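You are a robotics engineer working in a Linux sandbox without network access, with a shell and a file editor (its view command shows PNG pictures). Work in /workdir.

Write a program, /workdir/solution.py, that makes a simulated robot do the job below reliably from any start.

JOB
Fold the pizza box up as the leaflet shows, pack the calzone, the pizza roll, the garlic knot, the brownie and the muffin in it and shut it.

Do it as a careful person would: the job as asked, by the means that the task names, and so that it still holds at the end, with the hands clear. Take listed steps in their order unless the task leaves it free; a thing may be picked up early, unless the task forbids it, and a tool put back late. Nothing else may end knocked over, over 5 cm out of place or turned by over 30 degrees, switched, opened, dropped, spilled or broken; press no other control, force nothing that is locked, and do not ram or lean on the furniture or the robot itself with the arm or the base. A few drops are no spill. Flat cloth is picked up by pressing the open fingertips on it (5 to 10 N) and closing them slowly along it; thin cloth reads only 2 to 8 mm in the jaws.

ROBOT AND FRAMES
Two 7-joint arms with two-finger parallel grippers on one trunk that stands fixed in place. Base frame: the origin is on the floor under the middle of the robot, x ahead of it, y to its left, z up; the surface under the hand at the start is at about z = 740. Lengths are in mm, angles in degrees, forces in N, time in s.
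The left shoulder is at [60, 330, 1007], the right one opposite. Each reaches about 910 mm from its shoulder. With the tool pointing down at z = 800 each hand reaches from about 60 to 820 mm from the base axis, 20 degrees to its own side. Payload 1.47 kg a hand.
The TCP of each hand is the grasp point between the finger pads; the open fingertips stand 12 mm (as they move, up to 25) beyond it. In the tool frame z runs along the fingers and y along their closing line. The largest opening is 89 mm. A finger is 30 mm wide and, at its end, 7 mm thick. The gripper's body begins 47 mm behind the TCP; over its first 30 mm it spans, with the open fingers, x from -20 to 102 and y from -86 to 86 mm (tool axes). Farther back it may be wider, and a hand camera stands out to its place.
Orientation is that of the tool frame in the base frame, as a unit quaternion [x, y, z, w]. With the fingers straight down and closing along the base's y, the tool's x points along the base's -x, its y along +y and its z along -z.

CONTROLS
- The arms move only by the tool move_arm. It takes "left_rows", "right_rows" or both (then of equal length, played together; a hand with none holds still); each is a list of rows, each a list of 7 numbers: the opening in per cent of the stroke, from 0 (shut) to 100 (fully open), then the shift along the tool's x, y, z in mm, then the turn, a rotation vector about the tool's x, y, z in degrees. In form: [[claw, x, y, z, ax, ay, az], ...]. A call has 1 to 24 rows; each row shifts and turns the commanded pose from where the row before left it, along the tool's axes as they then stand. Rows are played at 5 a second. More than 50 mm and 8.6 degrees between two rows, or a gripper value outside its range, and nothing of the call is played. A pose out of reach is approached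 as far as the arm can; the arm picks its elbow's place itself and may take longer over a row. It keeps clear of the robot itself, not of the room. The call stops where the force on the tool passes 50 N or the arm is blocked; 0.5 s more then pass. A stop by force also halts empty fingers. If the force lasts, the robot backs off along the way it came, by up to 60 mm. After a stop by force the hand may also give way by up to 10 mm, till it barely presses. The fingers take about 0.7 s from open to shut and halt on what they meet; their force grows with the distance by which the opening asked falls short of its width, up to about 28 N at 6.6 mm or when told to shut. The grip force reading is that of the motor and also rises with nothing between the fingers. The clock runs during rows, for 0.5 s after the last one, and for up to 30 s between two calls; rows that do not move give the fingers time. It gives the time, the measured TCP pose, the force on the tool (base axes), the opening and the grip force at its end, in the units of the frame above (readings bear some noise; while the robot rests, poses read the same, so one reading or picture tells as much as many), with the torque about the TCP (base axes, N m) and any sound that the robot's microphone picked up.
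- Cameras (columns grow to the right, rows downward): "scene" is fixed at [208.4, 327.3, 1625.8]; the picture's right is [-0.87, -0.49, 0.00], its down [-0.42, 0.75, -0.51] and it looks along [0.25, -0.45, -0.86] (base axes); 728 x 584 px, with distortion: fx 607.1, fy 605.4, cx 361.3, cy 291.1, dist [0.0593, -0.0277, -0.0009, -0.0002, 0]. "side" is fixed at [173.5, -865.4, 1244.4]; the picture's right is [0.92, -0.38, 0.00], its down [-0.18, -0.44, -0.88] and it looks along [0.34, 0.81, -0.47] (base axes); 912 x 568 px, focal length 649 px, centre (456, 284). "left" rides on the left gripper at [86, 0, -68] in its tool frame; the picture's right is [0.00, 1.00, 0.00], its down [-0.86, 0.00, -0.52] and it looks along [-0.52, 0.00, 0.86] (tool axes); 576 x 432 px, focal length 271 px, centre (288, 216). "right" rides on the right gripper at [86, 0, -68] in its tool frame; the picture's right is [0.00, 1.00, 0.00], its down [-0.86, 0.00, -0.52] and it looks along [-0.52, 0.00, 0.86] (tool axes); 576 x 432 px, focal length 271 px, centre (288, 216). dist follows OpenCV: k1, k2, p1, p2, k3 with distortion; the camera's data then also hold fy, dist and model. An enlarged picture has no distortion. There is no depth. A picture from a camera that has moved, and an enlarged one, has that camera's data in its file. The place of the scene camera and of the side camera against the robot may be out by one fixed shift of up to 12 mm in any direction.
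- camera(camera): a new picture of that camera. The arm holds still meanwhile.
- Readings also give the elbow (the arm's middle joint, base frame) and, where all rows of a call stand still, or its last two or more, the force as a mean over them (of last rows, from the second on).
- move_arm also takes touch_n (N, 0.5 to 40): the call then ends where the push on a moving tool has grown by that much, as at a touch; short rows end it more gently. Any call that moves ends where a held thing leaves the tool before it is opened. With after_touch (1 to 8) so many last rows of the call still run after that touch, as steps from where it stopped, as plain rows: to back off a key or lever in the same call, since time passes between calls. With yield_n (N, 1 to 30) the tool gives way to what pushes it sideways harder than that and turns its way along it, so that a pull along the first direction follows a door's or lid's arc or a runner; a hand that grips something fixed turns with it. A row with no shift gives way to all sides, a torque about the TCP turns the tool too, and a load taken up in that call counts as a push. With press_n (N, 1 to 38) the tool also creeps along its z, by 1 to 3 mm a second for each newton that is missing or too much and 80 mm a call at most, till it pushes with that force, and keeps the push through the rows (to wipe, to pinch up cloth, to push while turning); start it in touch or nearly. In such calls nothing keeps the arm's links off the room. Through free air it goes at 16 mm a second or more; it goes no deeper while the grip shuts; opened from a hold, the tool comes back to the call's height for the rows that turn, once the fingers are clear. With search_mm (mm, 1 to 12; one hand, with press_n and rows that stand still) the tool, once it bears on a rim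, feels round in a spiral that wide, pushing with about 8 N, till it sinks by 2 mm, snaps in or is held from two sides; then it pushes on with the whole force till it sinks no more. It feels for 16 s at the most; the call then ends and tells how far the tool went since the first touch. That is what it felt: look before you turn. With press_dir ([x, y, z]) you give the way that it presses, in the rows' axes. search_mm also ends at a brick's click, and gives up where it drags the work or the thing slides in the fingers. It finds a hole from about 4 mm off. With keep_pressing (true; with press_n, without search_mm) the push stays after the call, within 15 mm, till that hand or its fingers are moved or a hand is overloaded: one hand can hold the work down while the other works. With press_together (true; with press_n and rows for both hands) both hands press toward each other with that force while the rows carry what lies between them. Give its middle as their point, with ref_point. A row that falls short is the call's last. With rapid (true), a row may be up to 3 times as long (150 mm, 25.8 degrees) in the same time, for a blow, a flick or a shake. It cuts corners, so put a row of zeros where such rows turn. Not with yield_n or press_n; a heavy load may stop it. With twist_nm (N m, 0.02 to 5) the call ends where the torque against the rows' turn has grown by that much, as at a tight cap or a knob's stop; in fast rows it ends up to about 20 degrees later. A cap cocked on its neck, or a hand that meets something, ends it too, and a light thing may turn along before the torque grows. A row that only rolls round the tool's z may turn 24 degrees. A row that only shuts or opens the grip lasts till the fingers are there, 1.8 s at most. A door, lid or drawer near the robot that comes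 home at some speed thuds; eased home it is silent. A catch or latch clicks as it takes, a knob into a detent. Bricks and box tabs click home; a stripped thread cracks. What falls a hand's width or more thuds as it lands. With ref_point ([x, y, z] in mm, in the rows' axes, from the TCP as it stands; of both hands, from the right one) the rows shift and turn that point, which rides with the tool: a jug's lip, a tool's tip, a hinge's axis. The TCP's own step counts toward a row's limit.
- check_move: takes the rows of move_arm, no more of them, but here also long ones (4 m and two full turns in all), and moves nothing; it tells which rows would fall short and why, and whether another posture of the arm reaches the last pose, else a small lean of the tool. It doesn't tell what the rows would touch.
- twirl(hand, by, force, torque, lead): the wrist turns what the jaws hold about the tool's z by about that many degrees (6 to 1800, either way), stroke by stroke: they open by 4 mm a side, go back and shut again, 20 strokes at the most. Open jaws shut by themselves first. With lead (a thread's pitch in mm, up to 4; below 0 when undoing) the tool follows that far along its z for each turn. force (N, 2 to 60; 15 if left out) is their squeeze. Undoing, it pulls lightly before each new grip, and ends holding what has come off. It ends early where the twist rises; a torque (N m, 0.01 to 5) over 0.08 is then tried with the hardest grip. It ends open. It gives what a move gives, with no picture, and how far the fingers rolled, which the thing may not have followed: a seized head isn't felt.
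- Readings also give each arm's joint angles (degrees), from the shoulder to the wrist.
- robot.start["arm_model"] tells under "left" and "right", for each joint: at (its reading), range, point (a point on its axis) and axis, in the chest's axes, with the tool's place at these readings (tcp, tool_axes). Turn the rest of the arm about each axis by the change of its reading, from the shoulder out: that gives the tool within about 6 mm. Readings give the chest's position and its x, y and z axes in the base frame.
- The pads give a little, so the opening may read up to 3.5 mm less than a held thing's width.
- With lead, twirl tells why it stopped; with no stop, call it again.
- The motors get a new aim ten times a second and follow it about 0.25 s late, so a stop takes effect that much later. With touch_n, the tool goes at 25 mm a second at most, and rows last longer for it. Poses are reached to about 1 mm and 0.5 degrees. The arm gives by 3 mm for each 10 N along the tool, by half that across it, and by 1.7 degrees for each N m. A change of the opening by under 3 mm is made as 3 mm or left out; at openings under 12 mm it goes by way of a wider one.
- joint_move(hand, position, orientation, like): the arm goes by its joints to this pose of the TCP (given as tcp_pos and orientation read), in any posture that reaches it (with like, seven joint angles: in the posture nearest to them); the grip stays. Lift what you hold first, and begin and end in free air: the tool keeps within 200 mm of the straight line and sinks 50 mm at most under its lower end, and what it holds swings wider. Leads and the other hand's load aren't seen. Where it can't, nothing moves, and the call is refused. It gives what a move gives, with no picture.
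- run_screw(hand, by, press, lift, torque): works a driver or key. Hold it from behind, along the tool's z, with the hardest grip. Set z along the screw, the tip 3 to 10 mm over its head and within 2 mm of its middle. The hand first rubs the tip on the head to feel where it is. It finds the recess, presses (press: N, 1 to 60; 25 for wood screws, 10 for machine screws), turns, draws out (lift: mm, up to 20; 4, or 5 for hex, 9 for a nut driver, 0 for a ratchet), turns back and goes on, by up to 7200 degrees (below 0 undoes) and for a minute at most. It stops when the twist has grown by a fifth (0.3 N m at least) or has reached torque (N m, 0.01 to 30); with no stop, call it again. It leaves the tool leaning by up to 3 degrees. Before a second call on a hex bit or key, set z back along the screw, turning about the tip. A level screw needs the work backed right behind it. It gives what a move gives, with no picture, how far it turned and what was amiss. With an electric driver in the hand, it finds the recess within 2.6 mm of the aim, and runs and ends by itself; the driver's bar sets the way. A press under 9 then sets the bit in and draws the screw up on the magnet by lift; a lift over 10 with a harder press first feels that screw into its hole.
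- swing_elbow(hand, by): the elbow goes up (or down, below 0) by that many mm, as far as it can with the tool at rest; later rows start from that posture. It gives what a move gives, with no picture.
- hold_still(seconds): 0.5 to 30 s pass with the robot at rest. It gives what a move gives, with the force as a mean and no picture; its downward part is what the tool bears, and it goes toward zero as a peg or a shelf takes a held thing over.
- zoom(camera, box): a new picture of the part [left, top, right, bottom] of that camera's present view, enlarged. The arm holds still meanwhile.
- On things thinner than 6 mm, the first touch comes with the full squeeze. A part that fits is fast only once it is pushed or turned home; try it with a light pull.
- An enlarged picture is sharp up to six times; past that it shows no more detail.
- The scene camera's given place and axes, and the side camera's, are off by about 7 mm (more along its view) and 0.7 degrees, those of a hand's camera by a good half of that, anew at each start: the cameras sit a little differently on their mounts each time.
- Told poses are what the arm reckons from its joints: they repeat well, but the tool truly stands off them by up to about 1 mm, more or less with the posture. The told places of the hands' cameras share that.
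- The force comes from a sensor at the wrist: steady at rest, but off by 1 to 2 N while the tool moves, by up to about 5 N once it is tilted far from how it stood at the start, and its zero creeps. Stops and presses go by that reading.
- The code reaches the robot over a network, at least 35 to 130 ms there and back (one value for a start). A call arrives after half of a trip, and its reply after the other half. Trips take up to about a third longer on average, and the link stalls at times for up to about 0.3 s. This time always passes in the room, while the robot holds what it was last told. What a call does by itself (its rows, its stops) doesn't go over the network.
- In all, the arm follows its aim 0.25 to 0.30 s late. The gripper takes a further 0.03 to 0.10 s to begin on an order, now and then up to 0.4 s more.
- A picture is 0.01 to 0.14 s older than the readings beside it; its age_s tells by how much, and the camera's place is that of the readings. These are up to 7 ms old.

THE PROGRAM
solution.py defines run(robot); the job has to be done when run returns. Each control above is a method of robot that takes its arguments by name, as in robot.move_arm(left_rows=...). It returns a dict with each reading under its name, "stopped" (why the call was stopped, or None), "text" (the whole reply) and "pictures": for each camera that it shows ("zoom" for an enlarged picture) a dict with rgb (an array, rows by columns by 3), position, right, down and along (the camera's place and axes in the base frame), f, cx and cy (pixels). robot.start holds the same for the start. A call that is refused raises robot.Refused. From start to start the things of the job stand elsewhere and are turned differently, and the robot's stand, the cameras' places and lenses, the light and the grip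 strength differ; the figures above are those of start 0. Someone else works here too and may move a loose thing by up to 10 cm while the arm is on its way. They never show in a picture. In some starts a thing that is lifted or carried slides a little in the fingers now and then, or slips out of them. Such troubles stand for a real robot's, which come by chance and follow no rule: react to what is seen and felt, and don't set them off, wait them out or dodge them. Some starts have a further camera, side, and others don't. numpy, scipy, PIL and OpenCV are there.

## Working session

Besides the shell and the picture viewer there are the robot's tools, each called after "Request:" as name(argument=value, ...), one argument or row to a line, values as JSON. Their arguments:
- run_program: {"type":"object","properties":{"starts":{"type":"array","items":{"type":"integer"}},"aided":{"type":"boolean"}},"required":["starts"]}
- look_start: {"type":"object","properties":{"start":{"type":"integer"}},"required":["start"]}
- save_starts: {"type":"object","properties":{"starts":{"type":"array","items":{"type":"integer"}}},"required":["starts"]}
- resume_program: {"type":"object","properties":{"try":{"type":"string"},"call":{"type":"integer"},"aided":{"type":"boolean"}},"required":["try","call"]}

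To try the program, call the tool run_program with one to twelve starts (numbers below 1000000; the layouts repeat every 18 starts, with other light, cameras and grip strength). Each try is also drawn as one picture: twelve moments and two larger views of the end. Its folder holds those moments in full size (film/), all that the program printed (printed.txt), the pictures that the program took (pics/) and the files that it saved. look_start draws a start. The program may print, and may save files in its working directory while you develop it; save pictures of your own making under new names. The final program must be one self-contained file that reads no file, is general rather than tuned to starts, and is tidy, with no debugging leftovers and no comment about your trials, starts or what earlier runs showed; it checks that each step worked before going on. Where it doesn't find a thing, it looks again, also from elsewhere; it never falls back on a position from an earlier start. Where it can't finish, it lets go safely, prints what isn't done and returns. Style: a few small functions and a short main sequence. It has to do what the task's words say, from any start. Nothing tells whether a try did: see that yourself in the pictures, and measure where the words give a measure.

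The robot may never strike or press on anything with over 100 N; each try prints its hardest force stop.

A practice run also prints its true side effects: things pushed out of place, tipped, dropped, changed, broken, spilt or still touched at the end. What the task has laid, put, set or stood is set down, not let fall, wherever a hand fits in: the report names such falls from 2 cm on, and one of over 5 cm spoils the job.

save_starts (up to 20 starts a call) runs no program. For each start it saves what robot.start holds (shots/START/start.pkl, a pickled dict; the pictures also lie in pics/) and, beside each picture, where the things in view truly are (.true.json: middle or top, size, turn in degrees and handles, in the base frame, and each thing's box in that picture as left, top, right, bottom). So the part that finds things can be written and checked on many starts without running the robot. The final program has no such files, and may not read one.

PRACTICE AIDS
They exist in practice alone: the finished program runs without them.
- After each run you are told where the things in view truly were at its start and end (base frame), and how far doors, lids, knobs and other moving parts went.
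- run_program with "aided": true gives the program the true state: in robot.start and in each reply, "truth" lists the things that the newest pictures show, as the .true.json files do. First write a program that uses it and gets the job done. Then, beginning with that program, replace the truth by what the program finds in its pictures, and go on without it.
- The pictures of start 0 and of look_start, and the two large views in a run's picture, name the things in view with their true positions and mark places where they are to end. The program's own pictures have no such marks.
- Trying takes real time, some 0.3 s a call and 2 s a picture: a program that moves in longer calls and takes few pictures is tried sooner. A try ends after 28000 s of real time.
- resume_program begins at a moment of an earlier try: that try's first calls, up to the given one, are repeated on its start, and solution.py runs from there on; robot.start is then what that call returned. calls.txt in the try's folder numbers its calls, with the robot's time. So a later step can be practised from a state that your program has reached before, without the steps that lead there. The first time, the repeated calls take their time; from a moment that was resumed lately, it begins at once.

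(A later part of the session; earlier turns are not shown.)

Request:
run_program(
  starts=[30,33,34,35,43,27,47,32,42,46,36,41],
  aided=true,
)

```text
start 30: the program ran to its end; ended at 93 s after 58 calls; force stops 1, the hardest at 50 N; side effects: pizza box right side is still touched; pizza box left side is still touched; picture: runs/080_start30/film.png
truly, at the start (base frame, mm): pizza box middle [486.0, -98.0, 741.0], turned 175.0 degrees; calzone middle [319.0, 189.0, 764.0], turned -85.0 degrees; pizza box inside top [486.0, -99.0, 743.0], turned 175.0 degrees; pizza roll middle [420.0, 201.0, 763.0], turned -85.0 degrees; garlic knot middle [522.0, 210.0, 763.0], turned -85.0 degrees; brownie middle [375.0, 125.0, 763.0], turned -85.0 degrees; muffin middle [477.0, 133.0, 766.0], turned -85.0 degrees; pizza box right side middle [376.0, -87.0, 741.0], turned to 0.0 degrees (shut 90.0, open 0.0); pizza box front wall middle [497.0, 18.0, 741.0], turned to -0.0 degrees (shut 90.0, open 0.0); pizza box back wall middle [475.0, -213.0, 741.0], turned to -0.0 degrees (shut 90.0, open 0.0); pizza box right front ear middle [387.0, 30.0, 741.0], turned to -0.0 degrees (shut 90.0, open 0.0); pizza box wall top middle [499.0, 43.0, 741.0], turned to 0.0 degrees (shut 90.0, open 0.0); pizza box left side middle [596.0, -108.0, 741.0], turned to 0.0 degrees (shut 90.0, open 0.0); pizza box right back ear middle [365.0, -202.0, 741.0], turned to 0.0 degrees (shut 90.0, open 0.0); pizza box inner wall middle [501.0, 67.0, 741.0], turned to 0.0 degrees (shut 90.0, open 0.0); pizza box left front ear middle [607.0, 10.0, 741.0], turned to -0.0 degrees (shut 90.0, open 0.0)
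truly, at the end (base frame, mm): pizza box middle [440.0, -165.0, 744.0], turned 174.0 degrees; calzone middle [319.0, 189.0, 764.0], turned -85.0 degrees; pizza box inside top [440.0, -167.0, 745.0], turned 174.0 degrees; pizza roll middle [420.0, 201.0, 763.0], turned -85.0 degrees; garlic knot middle [522.0, 210.0, 763.0], turned -85.0 degrees; brownie middle [375.0, 125.0, 763.0], turned -85.0 degrees; muffin middle [477.0, 133.0, 766.0], turned -85.0 degrees; pizza box left side middle [528.0, -174.0, 766.0], turned to 91.5 degrees (shut 90.0, open 0.0); pizza box right side middle [350.0, -157.0, 765.0], turned to 85.5 degrees (shut 90.0, open 0.0); pizza box left front ear middle [540.0, -57.0, 766.0], turned to -0.8 degrees (shut 90.0, open 0.0); pizza box left back ear middle [517.0, -289.0, 766.0], turned to -0.8 degrees (shut 90.0, open 0.0); pizza box right back ear middle [339.0, -271.0, 764.0], turned to 0.1 degrees (shut 90.0, open 0.0); pizza box right front ear middle [361.0, -39.0, 765.0], turned to 0.0 degrees (shut 90.0, open 0.0); pizza box front wall middle [451.0, -50.0, 744.0], turned to 0.3 degrees (shut 90.0, open 0.0); pizza box back wall middle [429.0, -281.0, 744.0], turned to -0.4 degrees (shut 90.0, open 0.0); pizza box wall top middle [454.0, -25.0, 744.0], turned to -0.0 degrees (shut 90.0, open 0.0)
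truly, parts that move: pizza box right side turns from 90 (shut) to 0 (open) degrees: 0 at the start, 0 to 85.5 on the way, 85.5 at the end; pizza box front wall turns from 90 (shut) to 0 (open) degrees: -0 at the start, -0 to 0.3 on the way, 0.3 at the end; pizza box back wall turns from 90 (shut) to 0 (open) degrees: -0 at the start, -0.5 to 0.5 on the way, -0.4 at the end; pizza box right front ear turns from 90 (shut) to 0 (open) degrees: -0 at the start, -0 to 0.1 on the way, 0 at the end; pizza box wall top turns from 90 (shut) to 0 (open) degrees: 0 at the start, 0 to 0 on the way, -0 at the end; pizza box left side turns from 90 (shut) to 0 (open) degrees: 0 at the start, 0 to 134.6 on the way, 91.5 at the end; pizza box right back ear turns from 90 (shut) to 0 (open) degrees: 0 at the start, 0 to 0.1 on the way, 0.1 at the end; pizza box inner wall turns from 90 (shut) to 0 (open) degrees: 0 at the start, 0 to 0 on the way, -0 at the end
FAILED raise_near_wall the left hand was stopped: stopped in row 12 (left hand): the force on the tool passed its limit at 50 N (the readings are from after the stop); the commanded pose is now the measured one

start 33: the program ran to its end; ended at 580 s after 303 calls; force stops 0; side effects: none; picture: runs/080_start33/film.png
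truly, at the start (base frame, mm): pizza box middle [364.0, -138.0, 741.0], turned 165.0 degrees; calzone middle [302.0, 192.0, 764.0], turned -85.0 degrees; pizza box inside top [363.0, -140.0, 743.0], turned 165.0 degrees; pizza roll middle [403.0, 204.0, 763.0], turned -85.0 degrees; garlic knot middle [505.0, 212.0, 763.0], turned -85.0 degrees; brownie middle [359.0, 128.0, 763.0], turned -85.0 degrees; muffin middle [460.0, 136.0, 766.0], turned -85.0 degrees; pizza box left front ear middle [501.0, -52.0, 741.0], turned to -0.0 degrees (shut 90.0, open 0.0); pizza box front wall middle [393.0, -26.0, 741.0], turned to -0.0 degrees (shut 90.0, open 0.0); pizza box wall top middle [400.0, -2.0, 741.0], turned to -0.0 degrees (shut 90.0, open 0.0); pizza box left side middle [471.0, -166.0, 741.0], turned to 0.0 degrees (shut 90.0, open 0.0); pizza box inner wall middle [406.0, 22.0, 741.0], turned to 0.0 degrees (shut 90.0, open 0.0); bread board middle [406.0, 168.0, 746.0], turned -85.0 degrees; pizza box right front ear middle [287.0, 4.0, 741.0], turned to 0.0 degrees (shut 90.0, open 0.0); pizza box right side middle [257.0, -110.0, 741.0], turned to 0.0 degrees (shut 90.0, open 0.0); pizza box left back ear middle [441.0, -277.0, 741.0], turned to 0.0 degrees (shut 90.0, open 0.0)
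truly, at the end (base frame, mm): pizza box middle [437.0, -77.0, 741.0], turned 174.0 degrees; calzone middle [435.0, -74.0, 755.0], turned 174.0 degrees; pizza box inside top [437.0, -79.0, 743.0], turned 174.0 degrees; pizza roll middle [390.0, -123.0, 754.0], turned -106.0 degrees; garlic knot middle [471.0, -130.0, 754.0], turned -108.0 degrees; brownie middle [401.0, -27.0, 754.0], turned -96.0 degrees; muffin middle [480.0, -34.0, 757.0], turned -107.0 degrees; pizza box wall top middle [446.0, 13.0, 785.0], turned to 75.1 degrees (shut 90.0, open 0.0); pizza box lid middle [436.0, -82.0, 781.0], turned to 91.7 degrees (shut 90.0, open 0.0); pizza box inner wall middle [446.0, 10.0, 765.0], turned to 103.6 degrees (shut 90.0, open 0.0); pizza box left back ear middle [492.0, -174.0, 763.0], turned to 89.9 degrees (shut 90.0, open 0.0); pizza box left lid wing middle [521.0, -88.0, 764.0], turned to 87.4 degrees (shut 90.0, open 0.0); pizza box front wall middle [447.0, 17.0, 763.0], turned to 89.6 degrees (shut 90.0, open 0.0); pizza box left side middle [526.0, -86.0, 763.0], turned to 89.2 degrees (shut 90.0, open 0.0); pizza box leaflet middle [750.0, -230.0, 873.0], turned -93.0 degrees; pizza box right lid wing middle [352.0, -71.0, 764.0], turned to 87.4 degrees (shut 90.0, open 0.0)
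truly, parts that move: pizza box left front ear turns from 90 (shut) to 0 (open) degrees: -0 at the start, -2.8 to 159.1 on the way, 89.6 at the end; pizza box front wall turns from 90 (shut) to 0 (open) degrees: -0 at the start, -0.3 to 90.7 on the way, 89.6 at the end; pizza box wall top turns from 90 (shut) to 0 (open) degrees: -0 at the start, -0 to 80.9 on the way, 75.1 at the end; pizza box left side turns from 90 (shut) to 0 (open) degrees: 0 at the start, 0 to 135.8 on the way, 89.2 at the end; pizza box inner wall turns from 90 (shut) to 0 (open) degrees: 0 at the start, -4.5 to 125.4 on the way, 103.6 at the end; pizza box right front ear turns from 90 (shut) to 0 (open) degrees: 0 at the start, -3.3 to 158 on the way, 89.6 at the end; pizza box right side turns from 90 (shut) to 0 (open) degrees: 0 at the start, 0 to 136.8 on the way, 88.4 at the end; pizza box left back ear turns from 90 (shut) to 0 (open) degrees: 0 at the start, -2.8 to 158 on the way, 89.9 at the end
== end call 303 t 580.4

start 34: the program ran to its end; ended at 606 s after 299 calls; force stops 0; side effects: none; picture: runs/080_start34/film.png
truly, at the start (base frame, mm): pizza box middle [397.0, -127.0, 741.0], turned 165.0 degrees; calzone middle [320.0, 193.0, 764.0], turned -93.0 degrees; pizza box inside top [397.0, -129.0, 743.0], turned 165.0 degrees; pizza roll middle [422.0, 191.0, 763.0], turned -93.0 degrees; garlic knot middle [524.0, 186.0, 763.0], turned -93.0 degrees; brownie middle [368.0, 122.0, 763.0], turned -93.0 degrees; muffin middle [470.0, 117.0, 766.0], turned -93.0 degrees; pizza box left side middle [504.0, -157.0, 741.0], turned to 0.0 degrees (shut 90.0, open 0.0); pizza box front wall middle [428.0, -16.0, 741.0], turned to -0.0 degrees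 (shut 90.0, open 0.0); pizza box back wall middle [367.0, -239.0, 741.0], turned to -0.0 degrees (shut 90.0, open 0.0); pizza box left front ear middle [535.0, -43.0, 741.0], turned to -0.0 degrees (shut 90.0, open 0.0); pizza box left back ear middle [473.0, -268.0, 741.0], turned to 0.0 degrees (shut 90.0, open 0.0); pizza box wall top middle [435.0, 8.0, 741.0], turned to 0.0 degrees (shut 90.0, open 0.0); pizza box right side middle [291.0, -98.0, 741.0], turned to 0.0 degrees (shut 90.0, open 0.0); pizza box inner wall middle [441.0, 32.0, 741.0], turned to 0.0 degrees (shut 90.0, open 0.0); bread board middle [420.0, 155.0, 746.0], turned -93.0 degrees
truly, at the end (base frame, mm): pizza box middle [439.0, -75.0, 741.0], turned 173.0 degrees; calzone middle [437.0, -71.0, 755.0], turned 170.0 degrees; pizza box inside top [439.0, -77.0, 743.0], turned 173.0 degrees; pizza roll middle [393.0, -122.0, 754.0], turned -114.0 degrees; garlic knot middle [471.0, -130.0, 754.0], turned -113.0 degrees; brownie middle [481.0, -35.0, 754.0], turned -96.0 degrees; muffin middle [402.0, -23.0, 757.0], turned -114.0 degrees; pizza box wall top middle [449.0, 15.0, 785.0], turned to 74.9 degrees (shut 90.0, open 0.0); pizza box lid middle [438.0, -80.0, 782.0], turned to 91.0 degrees (shut 90.0, open 0.0); pizza box left back ear middle [493.0, -173.0, 763.0], turned to 89.8 degrees (shut 90.0, open 0.0); pizza box left lid wing middle [523.0, -87.0, 766.0], turned to 87.4 degrees (shut 90.0, open 0.0); pizza box left side middle [528.0, -86.0, 763.0], turned to 89.1 degrees (shut 90.0, open 0.0); pizza box inner wall middle [449.0, 11.0, 765.0], turned to 103.8 degrees (shut 90.0, open 0.0); pizza box front wall middle [450.0, 18.0, 763.0], turned to 89.6 degrees (shut 90.0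, open 0.0); pizza box leaflet middle [766.0, -204.0, 873.0], turned -100.0 degrees; pizza box right lid wing middle [354.0, -68.0, 766.0], turned to 87.4 degrees (shut 90.0, open 0.0)
truly, parts that move: pizza box left side turns from 90 (shut) to 0 (open) degrees: 0 at the start, 0 to 135.1 on the way, 89.1 at the end; pizza box front wall turns from 90 (shut) to 0 (open) degrees: -0 at the start, -0.3 to 90.8 on the way, 89.6 at the end; pizza box back wall turns from 90 (shut) to 0 (open) degrees: -0 at the start, -0.5 to 90.1 on the way, 90.1 at the end; pizza box left front ear turns from 90 (shut) to 0 (open) degrees: -0 at the start, -1.6 to 157.8 on the way, 89.6 at the end; pizza box left back ear turns from 90 (shut) to 0 (open) degrees: 0 at the start, -1.6 to 158.2 on the way, 89.8 at the end; pizza box wall top turns from 90 (shut) to 0 (open) degrees: 0 at the start, 0 to 80.7 on the way, 74.9 at the end; pizza box right side turns from 90 (shut) to 0 (open) degrees: 0 at the start, 0 to 139.2 on the way, 88.3 at the end; pizza box inner wall turns from 90 (shut) to 0 (open) degrees: 0 at the start, -3.1 to 133.3 on the way, 103.8 at the end
== end call 299 t 605.9

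start 35: the program ran to its end; ended at 620 s after 322 calls; force stops 0; side effects: none; picture: runs/080_start35/film.png
truly, at the start (base frame, mm): pizza box middle [379.0, -92.0, 741.0], turned -178.0 degrees; calzone middle [333.0, 203.0, 764.0], turned -88.0 degrees; pizza box inside top [379.0, -93.0, 743.0], turned -178.0 degrees; pizza roll middle [434.0, 210.0, 763.0], turned -88.0 degrees; garlic knot middle [536.0, 212.0, 763.0], turned -88.0 degrees; brownie middle [385.0, 136.0, 763.0], turned -88.0 degrees; muffin middle [487.0, 139.0, 766.0], turned -88.0 degrees; pizza box left side middle [490.0, -87.0, 741.0], turned to 0.0 degrees (shut 90.0, open 0.0); pizza box left back ear middle [494.0, -202.0, 741.0], turned to 0.0 degrees (shut 90.0, open 0.0); pizza box left front ear middle [485.0, 31.0, 741.0], turned to -0.0 degrees (shut 90.0, open 0.0); pizza box front wall middle [374.0, 24.0, 741.0], turned to -0.0 degrees (shut 90.0, open 0.0); pizza box back wall middle [384.0, -207.0, 741.0], turned to -0.0 degrees (shut 90.0, open 0.0); pizza box wall top middle [373.0, 49.0, 741.0], turned to 0.0 degrees (shut 90.0, open 0.0); pizza box inner wall middle [372.0, 73.0, 741.0], turned to 0.0 degrees (shut 90.0, open 0.0); pizza box right side middle [269.0, -96.0, 741.0], turned to 0.0 degrees (shut 90.0, open 0.0); pizza box right back ear middle [274.0, -211.0, 741.0], turned to 0.0 degrees (shut 90.0, open 0.0)
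truly, at the end (base frame, mm): pizza box middle [431.0, -74.0, 741.0], turned 174.0 degrees; calzone middle [432.0, -71.0, 755.0], turned 174.0 degrees; pizza box inside top [431.0, -76.0, 743.0], turned 174.0 degrees; pizza roll middle [386.0, -121.0, 754.0], turned -109.0 degrees; garlic knot middle [465.0, -125.0, 754.0], turned -111.0 degrees; brownie middle [395.0, -24.0, 754.0], turned -95.0 degrees; muffin middle [473.0, -29.0, 757.0], turned -109.0 degrees; pizza box wall top middle [441.0, 16.0, 785.0], turned to 75.8 degrees (shut 90.0, open 0.0); pizza box lid middle [431.0, -79.0, 782.0], turned to 91.4 degrees (shut 90.0, open 0.0); pizza box inner wall middle [440.0, 12.0, 765.0], turned to 103.0 degrees (shut 90.0, open 0.0); pizza box left back ear middle [486.0, -172.0, 763.0], turned to 89.9 degrees (shut 90.0, open 0.0); pizza box front wall middle [441.0, 19.0, 763.0], turned to 89.5 degrees (shut 90.0, open 0.0); pizza box left lid wing middle [516.0, -86.0, 765.0], turned to 87.4 degrees (shut 90.0, open 0.0); pizza box left side middle [520.0, -84.0, 763.0], turned to 89.2 degrees (shut 90.0, open 0.0); pizza box right front ear middle [379.0, 22.0, 763.0], turned to 89.6 degrees (shut 90.0, open 0.0); pizza box right lid wing middle [346.0, -68.0, 765.0], turned to 87.4 degrees (shut 90.0, open 0.0)
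truly, parts that move: pizza box left side turns from 90 (shut) to 0 (open) degrees: 0 at the start, 0 to 135.5 on the way, 89.2 at the end; pizza box left back ear turns from 90 (shut) to 0 (open) degrees: 0 at the start, -2.3 to 157.7 on the way, 89.9 at the end; pizza box left front ear turns from 90 (shut) to 0 (open) degrees: -0 at the start, -2.3 to 160.4 on the way, 89.6 at the end; pizza box front wall turns from 90 (shut) to 0 (open) degrees: -0 at the start, -0.3 to 90.7 on the way, 89.5 at the end; pizza box back wall turns from 90 (shut) to 0 (open) degrees: -0 at the start, -0.1 to 90.6 on the way, 90.4 at the end; pizza box wall top turns from 90 (shut) to 0 (open) degrees: 0 at the start, 0 to 81.9 on the way, 75.8 at the end; pizza box inner wall turns from 90 (shut) to 0 (open) degrees: 0 at the start, -3.5 to 127.1 on the way, 103 at the end; pizza box right side turns from 90 (shut) to 0 (open) degrees: 0 at the start, 0 to 137.2 on the way, 88.5 at the end
== end call 322 t 619.7

start 43: the program ran to its end; ended at 518 s after 257 calls; force stops 0; side effects: calzone was let fall 2 cm into its place; picture: runs/080_start43/film.png
truly, at the start (base frame, mm): pizza box middle [450.0, -160.0, 741.0], turned 170.0 degrees; calzone middle [325.0, 204.0, 764.0], turned -87.0 degrees; pizza box inside top [450.0, -161.0, 743.0], turned 170.0 degrees; pizza roll middle [427.0, 213.0, 763.0], turned -87.0 degrees; garlic knot middle [529.0, 218.0, 763.0], turned -87.0 degrees; brownie middle [379.0, 138.0, 763.0], turned -87.0 degrees; muffin middle [481.0, 144.0, 766.0], turned -87.0 degrees; bread board middle [429.0, 177.0, 746.0], turned -87.0 degrees; dishtowel middle [677.0, 156.0, 768.0], its own corners [[634.0, 176.0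, 741.0], [664.0, 237.0, 766.0], [632.0, 220.0, 768.0], [717.0, 38.0, 754.0]], 16% lying open; pizza box right front ear middle [361.0, -25.0, 741.0], turned to -0.0 degrees (shut 90.0, open 0.0); pizza box right side middle [341.0, -141.0, 741.0], turned to 0.0 degrees (shut 90.0, open 0.0); pizza box front wall middle [470.0, -46.0, 741.0], turned to -0.0 degrees (shut 90.0, open 0.0); pizza box wall top middle [474.0, -21.0, 741.0], turned to 0.0 degrees (shut 90.0, open 0.0); pizza box inner wall middle [478.0, 3.0, 741.0], turned to 0.0 degrees (shut 90.0, open 0.0); pizza box right back ear middle [322.0, -254.0, 741.0], turned to 0.0 degrees (shut 90.0, open 0.0); pizza box back wall middle [430.0, -274.0, 741.0], turned to -0.0 degrees (shut 90.0, open 0.0)
truly, at the end (base frame, mm): pizza box middle [446.0, -105.0, 741.0], turned -164.0 degrees; calzone middle [342.0, 150.0, 764.0], turned -173.0 degrees; pizza box inside top [446.0, -106.0, 743.0], turned -164.0 degrees; pizza roll middle [427.0, 213.0, 763.0], turned -87.0 degrees; garlic knot middle [529.0, 218.0, 763.0], turned -87.0 degrees; brownie middle [379.0, 138.0, 763.0], turned -87.0 degrees; muffin middle [481.0, 144.0, 766.0], turned -87.0 degrees; pizza box lid flap middle [526.0, -383.0, 859.0], turned to 67.1 degrees (shut 90.0, open 0.0); pizza box lid middle [504.0, -308.0, 801.0], turned to -0.7 degrees (shut 90.0, open 0.0); pizza box wall top middle [421.0, -17.0, 785.0], turned to 79.1 degrees (shut 90.0, open 0.0); pizza box right side middle [360.0, -129.0, 763.0], turned to 88.6 degrees (shut 90.0, open 0.0); pizza box right lid wing middle [414.0, -330.0, 816.0], turned to 59.9 degrees (shut 90.0, open 0.0); pizza box left lid wing middle [592.0, -279.0, 816.0], turned to 60.5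 degrees (shut 90.0, open 0.0); pizza box inner wall middle [422.0, -21.0, 765.0], turned to 99.8 degrees (shut 90.0, open 0.0); pizza box front wall middle [420.0, -14.0, 763.0], turned to 89.4 degrees (shut 90.0, open 0.0); pizza box right back ear middle [409.0, -213.0, 763.0], turned to 82.1 degrees (shut 90.0, open 0.0)
truly, parts that move: pizza box right front ear turns from 90 (shut) to 0 (open) degrees: -0 at the start, -2.8 to 155.5 on the way, 89.5 at the end; pizza box right side turns from 90 (shut) to 0 (open) degrees: 0 at the start, 0 to 136.5 on the way, 88.6 at the end; pizza box front wall turns from 90 (shut) to 0 (open) degrees: -0 at the start, -0.3 to 90.7 on the way, 89.4 at the end; pizza box wall top turns from 90 (shut) to 0 (open) degrees: 0 at the start, 0 to 82.5 on the way, 79.1 at the end; pizza box inner wall turns from 90 (shut) to 0 (open) degrees: 0 at the start, -2.5 to 131.1 on the way, 99.8 at the end; pizza box right back ear turns from 90 (shut) to 0 (open) degrees: 0 at the start, -3 to 158.5 on the way, 82.1 at the end; pizza box back wall turns from 90 (shut) to 0 (open) degrees: -0 at the start, -0.5 to 27.5 on the way, 27.5 at the end; pizza box lid flap turns from 90 (shut) to 0 (open) degrees: 0 at the start, -0.1 to 119.8 on the way, 67.1 at the end
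FAILED pack the calzone is not in the box

start 27: the program ran to its end; ended at 682 s after 356 calls; force stops 0; side effects: none; picture: runs/080_start27/film.png
truly, at the start (base frame, mm): pizza box middle [476.0, -153.0, 741.0], turned 150.0 degrees; calzone middle [341.0, 186.0, 764.0], turned -85.0 degrees; pizza box inside top [475.0, -155.0, 743.0], turned 150.0 degrees; pizza roll middle [442.0, 198.0, 763.0], turned -85.0 degrees; garlic knot middle [543.0, 207.0, 763.0], turned -85.0 degrees; brownie middle [397.0, 122.0, 763.0], turned -85.0 degrees; muffin middle [499.0, 131.0, 766.0], turned -85.0 degrees; pizza box right side middle [381.0, -97.0, 741.0], turned to 0.0 degrees (shut 90.0, open 0.0); pizza box back wall middle [418.0, -253.0, 741.0], turned to -0.0 degrees (shut 90.0, open 0.0); pizza box right back ear middle [323.0, -196.0, 741.0], turned to 0.0 degrees (shut 90.0, open 0.0); bread board middle [445.0, 162.0, 746.0], turned -85.0 degrees; pizza box left side middle [572.0, -209.0, 741.0], turned to 0.0 degrees (shut 90.0, open 0.0); pizza box front wall middle [535.0, -53.0, 741.0], turned to -0.0 degrees (shut 90.0, open 0.0); pizza box left back ear middle [513.0, -308.0, 741.0], turned to 0.0 degrees (shut 90.0, open 0.0); pizza box right front ear middle [441.0, 4.0, 741.0], turned to -0.0 degrees (shut 90.0, open 0.0); pizza box wall top middle [548.0, -32.0, 741.0], turned to 0.0 degrees (shut 90.0, open 0.0)
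truly, at the end (base frame, mm): pizza box middle [433.0, -76.0, 741.0], turned 173.0 degrees; calzone middle [433.0, -75.0, 755.0], turned 174.0 degrees; pizza box inside top [432.0, -78.0, 743.0], turned 173.0 degrees; pizza roll middle [387.0, -122.0, 754.0], turned -106.0 degrees; garlic knot middle [466.0, -128.0, 754.0], turned -110.0 degrees; brownie middle [397.0, -27.0, 754.0], turned -97.0 degrees; muffin middle [475.0, -34.0, 757.0], turned -108.0 degrees; pizza box wall top middle [443.0, 14.0, 785.0], turned to 75.3 degrees (shut 90.0, open 0.0); pizza box lid middle [432.0, -81.0, 782.0], turned to 91.2 degrees (shut 90.0, open 0.0); pizza box inner wall middle [443.0, 10.0, 765.0], turned to 103.5 degrees (shut 90.0, open 0.0); pizza box left lid wing middle [517.0, -89.0, 765.0], turned to 87.4 degrees (shut 90.0, open 0.0); pizza box left back ear middle [486.0, -174.0, 763.0], turned to 90.0 degrees (shut 90.0, open 0.0); pizza box left side middle [521.0, -87.0, 763.0], turned to 89.2 degrees (shut 90.0, open 0.0); pizza box front wall middle [444.0, 17.0, 763.0], turned to 89.5 degrees (shut 90.0, open 0.0); pizza box leaflet middle [757.0, -195.0, 873.0], turned -100.0 degrees; pizza box right lid wing middle [348.0, -69.0, 765.0], turned to 87.4 degrees (shut 90.0, open 0.0)
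truly, parts that move: pizza box right side turns from 90 (shut) to 0 (open) degrees: 0 at the start, 0 to 136.9 on the way, 88.5 at the end; pizza box back wall turns from 90 (shut) to 0 (open) degrees: -0 at the start, -0.1 to 90.6 on the way, 90.4 at the end; pizza box right back ear turns from 90 (shut) to 0 (open) degrees: 0 at the start, -3.6 to 161.9 on the way, 89.9 at the end; pizza box left side turns from 90 (shut) to 0 (open) degrees: 0 at the start, 0 to 136.7 on the way, 89.2 at the end; pizza box front wall turns from 90 (shut) to 0 (open) degrees: -0 at the start, -0.3 to 90.7 on the way, 89.5 at the end; pizza box left back ear turns from 90 (shut) to 0 (open) degrees: 0 at the start, -4.8 to 158.4 on the way, 90 at the end; pizza box right front ear turns from 90 (shut) to 0 (open) degrees: -0 at the start, -3.5 to 158.2 on the way, 89.6 at the end; pizza box wall top turns from 90 (shut) to 0 (open) degrees: 0 at the start, 0 to 80.9 on the way, 75.3 at the end
== end call 356 t 681.6

start 47: the program ran to its end; ended at 610 s after 305 calls; force stops 0; side effects: none; picture: runs/080_start47/film.png
truly, at the start (base frame, mm): pizza box middle [474.0, -133.0, 741.0], turned 159.0 degrees; calzone middle [303.0, 183.0, 764.0], turned -71.0 degrees; pizza box inside top [473.0, -134.0, 743.0], turned 159.0 degrees; pizza roll middle [398.0, 219.0, 763.0], turned -71.0 degrees; garlic knot middle [495.0, 252.0, 763.0], turned -71.0 degrees; brownie middle [373.0, 134.0, 763.0], turned -71.0 degrees; muffin middle [470.0, 167.0, 766.0], turned -71.0 degrees; pizza box right side middle [371.0, -93.0, 741.0], turned to 0.0 degrees (shut 90.0, open 0.0); pizza box front wall middle [515.0, -25.0, 741.0], turned to -0.0 degrees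 (shut 90.0, open 0.0); pizza box back wall middle [433.0, -241.0, 741.0], turned to -0.0 degrees (shut 90.0, open 0.0); pizza box right front ear middle [413.0, 17.0, 741.0], turned to -0.0 degrees (shut 90.0, open 0.0); pizza box wall top middle [524.0, -1.0, 741.0], turned to 0.0 degrees (shut 90.0, open 0.0); pizza box left side middle [577.0, -172.0, 741.0], turned to 0.0 degrees (shut 90.0, open 0.0); pizza box right back ear middle [330.0, -201.0, 741.0], turned to 0.0 degrees (shut 90.0, open 0.0); pizza box inner wall middle [533.0, 22.0, 741.0], turned to 0.0 degrees (shut 90.0, open 0.0); pizza box left front ear middle [619.0, -62.0, 741.0], turned to -0.0 degrees (shut 90.0, open 0.0)
truly, at the end (base frame, mm): pizza box middle [437.0, -76.0, 741.0], turned 173.0 degrees; calzone middle [434.0, -73.0, 755.0], turned 173.0 degrees; pizza box inside top [437.0, -77.0, 743.0], turned 173.0 degrees; pizza roll middle [392.0, -121.0, 754.0], turned -92.0 degrees; garlic knot middle [469.0, -129.0, 754.0], turned -92.0 degrees; brownie middle [479.0, -34.0, 754.0], turned -97.0 degrees; muffin middle [402.0, -23.0, 757.0], turned -93.0 degrees; pizza box wall top middle [448.0, 15.0, 785.0], turned to 75.9 degrees (shut 90.0, open 0.0); pizza box lid middle [436.0, -80.0, 782.0], turned to 90.9 degrees (shut 90.0, open 0.0); pizza box inner wall middle [448.0, 11.0, 765.0], turned to 102.9 degrees (shut 90.0, open 0.0); pizza box left back ear middle [490.0, -174.0, 763.0], turned to 90.0 degrees (shut 90.0, open 0.0); pizza box left lid wing middle [521.0, -88.0, 766.0], turned to 87.4 degrees (shut 90.0, open 0.0); pizza box left side middle [525.0, -87.0, 763.0], turned to 89.2 degrees (shut 90.0, open 0.0); pizza box front wall middle [448.0, 18.0, 763.0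], turned to 89.5 degrees (shut 90.0, open 0.0); pizza box leaflet middle [763.0, -191.0, 873.0], turned -87.0 degrees; pizza box right lid wing middle [352.0, -67.0, 766.0], turned to 87.4 degrees (shut 90.0, open 0.0)
truly, parts that move: pizza box right side turns from 90 (shut) to 0 (open) degrees: 0 at the start, 0 to 136.2 on the way, 88.5 at the end; pizza box front wall turns from 90 (shut) to 0 (open) degrees: -0 at the start, -0.3 to 90.6 on the way, 89.5 at the end; pizza box back wall turns from 90 (shut) to 0 (open) degrees: -0 at the start, -0.1 to 90.6 on the way, 90.4 at the end; pizza box right front ear turns from 90 (shut) to 0 (open) degrees: -0 at the start, -2.4 to 159 on the way, 89.6 at the end; pizza box wall top turns from 90 (shut) to 0 (open) degrees: 0 at the start, 0 to 81.1 on the way, 75.9 at the end; pizza box left side turns from 90 (shut) to 0 (open) degrees: 0 at the start, 0 to 135.9 on the way, 89.2 at the end; pizza box right back ear turns from 90 (shut) to 0 (open) degrees: 0 at the start, -2.6 to 159.1 on the way, 89.8 at the end; pizza box inner wall turns from 90 (shut) to 0 (open) degrees: 0 at the start, -3.4 to 127.5 on the way, 102.9 at the end
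== end call 305 t 609.4

start 32: the program ran to its end; ended at 651 s after 342 calls; force stops 0; side effects: none; picture: runs/080_start32/film.png
truly, at the start (base frame, mm): pizza box middle [438.0, -112.0, 741.0], turned 158.0 degrees; calzone middle [317.0, 218.0, 764.0], turned -94.0 degrees; pizza box inside top [437.0, -114.0, 743.0], turned 158.0 degrees; pizza roll middle [419.0, 215.0, 763.0], turned -94.0 degrees; garlic knot middle [520.0, 209.0, 763.0], turned -94.0 degrees; brownie middle [363.0, 147.0, 763.0], turned -94.0 degrees; muffin middle [465.0, 140.0, 766.0], turned -94.0 degrees; pizza box front wall middle [482.0, -5.0, 741.0], turned to -0.0 degrees (shut 90.0, open 0.0); dishtowel middle [677.0, 156.0, 768.0], its own corners [[634.0, 176.0, 741.0], [664.0, 237.0, 766.0], [632.0, 220.0, 768.0], [717.0, 38.0, 754.0]], 16% lying open; pizza box wall top middle [491.0, 18.0, 741.0], turned to 0.0 degrees (shut 90.0, open 0.0); bread board middle [416.0, 179.0, 746.0], turned -94.0 degrees; pizza box left side middle [541.0, -154.0, 741.0], turned to 0.0 degrees (shut 90.0, open 0.0); pizza box right side middle [336.0, -71.0, 741.0], turned to 0.0 degrees (shut 90.0, open 0.0); pizza box inner wall middle [500.0, 41.0, 741.0], turned to 0.0 degrees (shut 90.0, open 0.0); pizza box left front ear middle [585.0, -45.0, 741.0], turned to -0.0 degrees (shut 90.0, open 0.0); pizza box right front ear middle [380.0, 39.0, 741.0], turned to -0.0 degrees (shut 90.0, open 0.0)
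truly, at the end (base frame, mm): pizza box middle [432.0, -73.0, 741.0], turned 174.0 degrees; calzone middle [436.0, -71.0, 755.0], turned 174.0 degrees; pizza box inside top [432.0, -75.0, 743.0], turned 174.0 degrees; pizza roll middle [389.0, -118.0, 754.0], turned -114.0 degrees; garlic knot middle [467.0, -127.0, 754.0], turned -113.0 degrees; brownie middle [400.0, -24.0, 754.0], turned -96.0 degrees; muffin middle [474.0, -29.0, 757.0], turned -115.0 degrees; pizza box wall top middle [441.0, 17.0, 785.0], turned to 76.2 degrees (shut 90.0, open 0.0); pizza box lid middle [431.0, -78.0, 782.0], turned to 91.0 degrees (shut 90.0, open 0.0); pizza box inner wall middle [441.0, 13.0, 765.0], turned to 102.6 degrees (shut 90.0, open 0.0); pizza box left back ear middle [487.0, -171.0, 763.0], turned to 89.8 degrees (shut 90.0, open 0.0); pizza box left lid wing middle [516.0, -85.0, 766.0], turned to 87.4 degrees (shut 90.0, open 0.0); pizza box left side middle [521.0, -83.0, 763.0], turned to 89.1 degrees (shut 90.0, open 0.0); pizza box front wall middle [442.0, 20.0, 763.0], turned to 89.5 degrees (shut 90.0, open 0.0); pizza box leaflet middle [741.0, -222.0, 873.0], turned -97.0 degrees; pizza box right lid wing middle [347.0, -66.0, 766.0], turned to 87.4 degrees (shut 90.0, open 0.0)
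truly, parts that move: pizza box front wall turns from 90 (shut) to 0 (open) degrees: -0 at the start, -0.3 to 90.7 on the way, 89.5 at the end; pizza box wall top turns from 90 (shut) to 0 (open) degrees: 0 at the start, 0 to 81.5 on the way, 76.2 at the end; pizza box left side turns from 90 (shut) to 0 (open) degrees: 0 at the start, 0 to 137.1 on the way, 89.1 at the end; pizza box right side turns from 90 (shut) to 0 (open) degrees: 0 at the start, 0 to 137.1 on the way, 88.4 at the end; pizza box inner wall turns from 90 (shut) to 0 (open) degrees: 0 at the start, -3.7 to 130 on the way, 102.6 at the end; pizza box left front ear turns from 90 (shut) to 0 (open) degrees: -0 at the start, -5.7 to 158.4 on the way, 89.6 at the end; pizza box right front ear turns from 90 (shut) to 0 (open) degrees: -0 at the start, -3.7 to 156.4 on the way, 89.6 at the end; pizza box lid flap turns from 90 (shut) to 0 (open) degrees: 0 at the start, -0.3 to 172 on the way, 103.4 at the end
== end call 342 t 651.3

start 42: the program ran to its end; ended at 625 s after 312 calls; force stops 0; side effects: none; picture: runs/080_start42/film.png
truly, at the start (base frame, mm): pizza box middle [459.0, -137.0, 741.0], turned 174.0 degrees; calzone middle [334.0, 194.0, 764.0], turned -93.0 degrees; pizza box inside top [459.0, -138.0, 743.0], turned 174.0 degrees; pizza roll middle [436.0, 192.0, 763.0], turned -93.0 degrees; garlic knot middle [538.0, 186.0, 763.0], turned -93.0 degrees; brownie middle [381.0, 122.0, 763.0], turned -93.0 degrees; muffin middle [483.0, 117.0, 766.0], turned -93.0 degrees; bread board middle [434.0, 156.0, 746.0], turned -93.0 degrees; pizza box right side middle [349.0, -125.0, 741.0], turned to 0.0 degrees (shut 90.0, open 0.0); pizza box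 back wall middle [447.0, -252.0, 741.0], turned to -0.0 degrees (shut 90.0, open 0.0); pizza box front wall middle [471.0, -21.0, 741.0], turned to -0.0 degrees (shut 90.0, open 0.0); dishtowel middle [677.0, 156.0, 768.0], its own corners [[634.0, 176.0, 741.0], [664.0, 237.0, 766.0], [632.0, 220.0, 768.0], [717.0, 38.0, 754.0]], 16% lying open; pizza box left side middle [569.0, -148.0, 741.0], turned to 0.0 degrees (shut 90.0, open 0.0); pizza box right back ear middle [337.0, -240.0, 741.0], turned to 0.0 degrees (shut 90.0, open 0.0); pizza box wall top middle [473.0, 3.0, 741.0], turned to 0.0 degrees (shut 90.0, open 0.0); pizza box right front ear middle [361.0, -8.0, 741.0], turned to -0.0 degrees (shut 90.0, open 0.0)
truly, at the end (base frame, mm): pizza box middle [437.0, -74.0, 741.0], turned 174.0 degrees; calzone middle [441.0, -74.0, 755.0], turned 173.0 degrees; pizza box inside top [437.0, -76.0, 743.0], turned 174.0 degrees; pizza roll middle [392.0, -119.0, 754.0], turned -114.0 degrees; garlic knot middle [473.0, -127.0, 754.0], turned -112.0 degrees; brownie middle [406.0, -25.0, 754.0], turned -97.0 degrees; muffin middle [480.0, -31.0, 757.0], turned -114.0 degrees; pizza box wall top middle [447.0, 16.0, 785.0], turned to 74.7 degrees (shut 90.0, open 0.0); pizza box lid middle [437.0, -79.0, 782.0], turned to 91.1 degrees (shut 90.0, open 0.0); pizza box left back ear middle [492.0, -172.0, 763.0], turned to 89.9 degrees (shut 90.0, open 0.0); pizza box inner wall middle [447.0, 12.0, 765.0], turned to 104.0 degrees (shut 90.0, open 0.0); pizza box left lid wing middle [522.0, -86.0, 765.0], turned to 87.4 degrees (shut 90.0, open 0.0); pizza box left side middle [526.0, -84.0, 763.0], turned to 89.1 degrees (shut 90.0, open 0.0); pizza box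 front wall middle [448.0, 19.0, 763.0], turned to 89.6 degrees (shut 90.0, open 0.0); pizza box leaflet middle [750.0, -186.0, 873.0], turned -94.0 degrees; pizza box right lid wing middle [352.0, -67.0, 765.0], turned to 87.4 degrees (shut 90.0, open 0.0)
truly, parts that move: pizza box right side turns from 90 (shut) to 0 (open) degrees: 0 at the start, 0 to 136.7 on the way, 88.5 at the end; pizza box back wall turns from 90 (shut) to 0 (open) degrees: -0 at the start, -0.1 to 90.6 on the way, 90 at the end; pizza box front wall turns from 90 (shut) to 0 (open) degrees: -0 at the start, -0.3 to 90.6 on the way, 89.6 at the end; pizza box left side turns from 90 (shut) to 0 (open) degrees: 0 at the start, 0 to 134.9 on the way, 89.1 at the end; pizza box right back ear turns from 90 (shut) to 0 (open) degrees: 0 at the start, -3.3 to 159.4 on the way, 89.6 at the end; pizza box wall top turns from 90 (shut) to 0 (open) degrees: 0 at the start, 0 to 80.7 on the way, 74.7 at the end; pizza box right front ear turns from 90 (shut) to 0 (open) degrees: -0 at the start, -3.2 to 158.8 on the way, 89.6 at the end; pizza box right lid wing turns from 90 (shut) to 0 (open) degrees: 0 at the start, 0 to 114.3 on the way, 87.4 at the end
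== end call 312 t 625.1

start 46: the program ran to its end; ended at 597 s after 310 calls; force stops 0; side effects: none; picture: runs/080_start46/film.png
truly, at the start (base frame, mm): pizza box middle [467.0, -144.0, 741.0], turned 170.0 degrees; calzone middle [344.0, 189.0, 764.0], turned -90.0 degrees; pizza box inside top [466.0, -146.0, 743.0], turned 170.0 degrees; pizza roll middle [446.0, 191.0, 763.0], turned -90.0 degrees; garlic knot middle [548.0, 191.0, 763.0], turned -90.0 degrees; brownie middle [394.0, 120.0, 763.0], turned -90.0 degrees; muffin middle [496.0, 119.0, 766.0], turned -90.0 degrees; pizza box front wall middle [487.0, -30.0, 741.0], turned to -0.0 degrees (shut 90.0, open 0.0); pizza box right side middle [358.0, -124.0, 741.0], turned to 0.0 degrees (shut 90.0, open 0.0); pizza box wall top middle [492.0, -6.0, 741.0], turned to 0.0 degrees (shut 90.0, open 0.0); pizza box right front ear middle [379.0, -8.0, 741.0], turned to -0.0 degrees (shut 90.0, open 0.0); pizza box inner wall middle [496.0, 18.0, 741.0], turned to 0.0 degrees (shut 90.0, open 0.0); pizza box left side middle [575.0, -164.0, 741.0], turned to 0.0 degrees (shut 90.0, open 0.0); pizza box left front ear middle [596.0, -48.0, 741.0], turned to -0.0 degrees (shut 90.0, open 0.0); pizza box back wall middle [446.0, -258.0, 741.0], turned to -0.0 degrees (shut 90.0, open 0.0); pizza box right back ear middle [337.0, -238.0, 741.0], turned to 0.0 degrees (shut 90.0, open 0.0)
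truly, at the end (base frame, mm): pizza box middle [438.0, -77.0, 741.0], turned 174.0 degrees; calzone middle [437.0, -76.0, 755.0], turned 173.0 degrees; pizza box inside top [438.0, -78.0, 743.0], turned 174.0 degrees; pizza roll middle [393.0, -123.0, 754.0], turned -112.0 degrees; garlic knot middle [470.0, -132.0, 754.0], turned -111.0 degrees; brownie middle [403.0, -26.0, 754.0], turned -96.0 degrees; muffin middle [483.0, -33.0, 757.0], turned -111.0 degrees; pizza box wall top middle [448.0, 14.0, 785.0], turned to 75.4 degrees (shut 90.0, open 0.0); pizza box lid middle [438.0, -81.0, 781.0], turned to 91.8 degrees (shut 90.0, open 0.0); pizza box left back ear middle [493.0, -174.0, 763.0], turned to 90.0 degrees (shut 90.0, open 0.0); pizza box left lid wing middle [523.0, -88.0, 764.0], turned to 87.4 degrees (shut 90.0, open 0.0); pizza box left side middle [527.0, -86.0, 763.0], turned to 89.2 degrees (shut 90.0, open 0.0); pizza box inner wall middle [448.0, 10.0, 765.0], turned to 103.3 degrees (shut 90.0, open 0.0); pizza box front wall middle [448.0, 17.0, 763.0], turned to 89.5 degrees (shut 90.0, open 0.0); pizza box leaflet middle [750.0, -197.0, 873.0], turned -94.0 degrees; pizza box right lid wing middle [353.0, -70.0, 764.0], turned to 87.5 degrees (shut 90.0, open 0.0)
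truly, parts that move: pizza box front wall turns from 90 (shut) to 0 (open) degrees: -0 at the start, -0.3 to 90.7 on the way, 89.5 at the end; pizza box right side turns from 90 (shut) to 0 (open) degrees: 0 at the start, 0 to 137.2 on the way, 88.4 at the end; pizza box wall top turns from 90 (shut) to 0 (open) degrees: 0 at the start, 0 to 80.8 on the way, 75.4 at the end; pizza box right front ear turns from 90 (shut) to 0 (open) degrees: -0 at the start, -3.8 to 158.5 on the way, 89.6 at the end; pizza box inner wall turns from 90 (shut) to 0 (open) degrees: 0 at the start, -4.2 to 129.2 on the way, 103.3 at the end; pizza box left side turns from 90 (shut) to 0 (open) degrees: 0 at the start, 0 to 135.5 on the way, 89.2 at the end; pizza box left front ear turns from 90 (shut) to 0 (open) degrees: -0 at the start, -2.3 to 157.3 on the way, 89.6 at the end; pizza box back wall turns from 90 (shut) to 0 (open) degrees: -0 at the start, -0.8 to 89.7 on the way, 89.7 at the end
== end call 310 t 596.6

start 36: the program ran to its end; ended at 585 s after 299 calls; force stops 0; side effects: none; picture: runs/080_start36/film.png
truly, at the start (base frame, mm): pizza box middle [493.0, -127.0, 741.0], turned 166.0 degrees; calzone middle [305.0, 168.0, 764.0], turned -72.0 degrees; pizza box inside top [493.0, -129.0, 743.0], turned 166.0 degrees; pizza roll middle [401.0, 203.0, 763.0], turned -72.0 degrees; garlic knot middle [498.0, 234.0, 763.0], turned -72.0 degrees; brownie middle [375.0, 119.0, 763.0], turned -72.0 degrees; muffin middle [472.0, 150.0, 766.0], turned -72.0 degrees; bread board middle [413.0, 169.0, 746.0], turned -72.0 degrees; pizza box right side middle [386.0, -100.0, 741.0], turned to 0.0 degrees (shut 90.0, open 0.0); pizza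 box right back ear middle [358.0, -212.0, 741.0], turned to 0.0 degrees (shut 90.0, open 0.0); dishtowel middle [677.0, 156.0, 768.0], its own corners [[634.0, 176.0, 741.0], [664.0, 237.0, 766.0], [632.0, 220.0, 768.0], [717.0, 38.0, 754.0]], 16% lying open; pizza box right front ear middle [415.0, 14.0, 741.0], turned to -0.0 degrees (shut 90.0, open 0.0); pizza box back wall middle [465.0, -239.0, 741.0], turned to -0.0 degrees (shut 90.0, open 0.0); pizza box front wall middle [521.0, -15.0, 741.0], turned to -0.0 degrees (shut 90.0, open 0.0); pizza box right lid wing middle [340.0, -325.0, 741.0], turned to 0.0 degrees (shut 90.0, open 0.0); pizza box inner wall middle [533.0, 33.0, 741.0], turned to 0.0 degrees (shut 90.0, open 0.0)
truly, at the end (base frame, mm): pizza box middle [434.0, -76.0, 741.0], turned 173.0 degrees; calzone middle [433.0, -74.0, 755.0], turned 173.0 degrees; pizza box inside top [433.0, -78.0, 743.0], turned 173.0 degrees; pizza roll middle [388.0, -122.0, 754.0], turned -93.0 degrees; garlic knot middle [466.0, -129.0, 754.0], turned -93.0 degrees; brownie middle [397.0, -27.0, 754.0], turned -96.0 degrees; muffin middle [476.0, -34.0, 757.0], turned -93.0 degrees; pizza box wall top middle [444.0, 14.0, 785.0], turned to 74.9 degrees (shut 90.0, open 0.0); pizza box lid middle [433.0, -80.0, 783.0], turned to 90.8 degrees (shut 90.0, open 0.0); pizza box inner wall middle [444.0, 11.0, 765.0], turned to 103.8 degrees (shut 90.0, open 0.0); pizza box left lid wing middle [518.0, -88.0, 766.0], turned to 87.4 degrees (shut 90.0, open 0.0); pizza box left back ear middle [487.0, -174.0, 763.0], turned to 89.9 degrees (shut 90.0, open 0.0); pizza box left side middle [522.0, -87.0, 763.0], turned to 89.1 degrees (shut 90.0, open 0.0);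 pizza box front wall middle [445.0, 18.0, 763.0], turned to 89.6 degrees (shut 90.0, open 0.0); pizza box right lid wing middle [349.0, -68.0, 766.0], turned to 87.4 degrees (shut 90.0, open 0.0); pizza box right side middle [345.0, -65.0, 763.0], turned to 89.1 degrees (shut 90.0, open 0.0)
truly, parts that move: pizza box right side turns from 90 (shut) to 0 (open) degrees: 0 at the start, 0 to 136.5 on the way, 89.1 at the end; pizza box right back ear turns from 90 (shut) to 0 (open) degrees: 0 at the start, -3.1 to 159.3 on the way, 89.6 at the end; pizza box right front ear turns from 90 (shut) to 0 (open) degrees: -0 at the start, -2.9 to 156.3 on the way, 89.6 at the end; pizza box back wall turns from 90 (shut) to 0 (open) degrees: -0 at the start, -0.1 to 90.6 on the way, 90.1 at the end; pizza box front wall turns from 90 (shut) to 0 (open) degrees: -0 at the start, -0.3 to 90.7 on the way, 89.6 at the end; pizza box right lid wing turns from 90 (shut) to 0 (open) degrees: 0 at the start, -0.2 to 117 on the way, 87.4 at the end; pizza box inner wall turns from 90 (shut) to 0 (open) degrees: 0 at the start, -3.6 to 130.1 on the way, 103.8 at the end; pizza box lid flap turns from 90 (shut) to 0 (open) degrees: 0 at the start, -0.1 to 172 on the way, 103.4 at the end
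== end call 299 t 585.4

start 41: the program ran to its end; ended at 638 s after 311 calls; force stops 0; side effects: none; picture: runs/080_start41/film.png
truly, at the start (base frame, mm): pizza box middle [374.0, -173.0, 741.0], turned 171.0 degrees; calzone middle [301.0, 192.0, 764.0], turned -83.0 degrees; pizza box inside top [374.0, -175.0, 743.0], turned 171.0 degrees; pizza roll middle [402.0, 209.0, 763.0], turned -83.0 degrees; garlic knot middle [503.0, 222.0, 763.0], turned -83.0 degrees; brownie middle [361.0, 131.0, 763.0], turned -83.0 degrees; muffin middle [462.0, 144.0, 766.0], turned -83.0 degrees; bread board middle [407.0, 173.0, 746.0], turned -83.0 degrees; pizza box left side middle [484.0, -191.0, 741.0], turned to 0.0 degrees (shut 90.0, open 0.0); pizza box front wall middle [393.0, -59.0, 741.0], turned to -0.0 degrees (shut 90.0, open 0.0); pizza box left front ear middle [503.0, -75.0, 741.0], turned to -0.0 degrees (shut 90.0, open 0.0); pizza box wall top middle [397.0, -34.0, 741.0], turned to 0.0 degrees (shut 90.0, open 0.0); pizza box left back ear middle [465.0, -304.0, 741.0], turned to 0.0 degrees (shut 90.0, open 0.0); pizza box back wall middle [356.0, -287.0, 741.0], turned to -0.0 degrees (shut 90.0, open 0.0); pizza box inner wall middle [401.0, -10.0, 741.0], turned to 0.0 degrees (shut 90.0, open 0.0); pizza box right side middle [265.0, -155.0, 741.0], turned to 0.0 degrees (shut 90.0, open 0.0)
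truly, at the end (base frame, mm): pizza box middle [434.0, -76.0, 741.0], turned 173.0 degrees; calzone middle [434.0, -74.0, 755.0], turned 171.0 degrees; pizza box inside top [434.0, -78.0, 743.0], turned 173.0 degrees; pizza roll middle [388.0, -122.0, 754.0], turned -106.0 degrees; garlic knot middle [466.0, -130.0, 754.0], turned -105.0 degrees; brownie middle [478.0, -34.0, 754.0], turned -97.0 degrees; muffin middle [399.0, -24.0, 757.0], turned -106.0 degrees; pizza box wall top middle [446.0, 14.0, 785.0], turned to 75.3 degrees (shut 90.0, open 0.0); pizza box lid middle [433.0, -81.0, 781.0], turned to 91.8 degrees (shut 90.0, open 0.0); pizza box inner wall middle [445.0, 10.0, 765.0], turned to 103.4 degrees (shut 90.0, open 0.0); pizza box left back ear middle [487.0, -175.0, 763.0], turned to 90.0 degrees (shut 90.0, open 0.0); pizza box left lid wing middle [518.0, -90.0, 764.0], turned to 87.5 degrees (shut 90.0, open 0.0); pizza box left side middle [523.0, -88.0, 763.0], turned to 89.2 degrees (shut 90.0, open 0.0); pizza box front wall middle [446.0, 17.0, 763.0], turned to 89.5 degrees (shut 90.0, open 0.0); pizza box leaflet middle [738.0, -234.0, 873.0], turned -98.0 degrees; pizza box right lid wing middle [349.0, -68.0, 764.0], turned to 87.5 degrees (shut 90.0, open 0.0)
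truly, parts that move: pizza box left side turns from 90 (shut) to 0 (open) degrees: 0 at the start, 0 to 134.8 on the way, 89.2 at the end; pizza box front wall turns from 90 (shut) to 0 (open) degrees: -0 at the start, -0.3 to 90.7 on the way, 89.5 at the end; pizza box left front ear turns from 90 (shut) to 0 (open) degrees: -0 at the start, -1.2 to 157.4 on the way, 89.6 at the end; pizza box wall top turns from 90 (shut) to 0 (open) degrees: 0 at the start, 0 to 81.1 on the way, 75.3 at the end; pizza box left back ear turns from 90 (shut) to 0 (open) degrees: 0 at the start, -1.2 to 158.1 on the way, 90 at the end; pizza box back wall turns from 90 (shut) to 0 (open) degrees: -0 at the start, -0.3 to 90.6 on the way, 90.3 at the end; pizza box inner wall turns from 90 (shut) to 0 (open) degrees: 0 at the start, -3.2 to 129.9 on the way, 103.4 at the end; pizza box right side turns from 90 (shut) to 0 (open) degrees: 0 at the start, 0 to 136.2 on the way, 88.4 at the end
== end call 311 t 637.3
```

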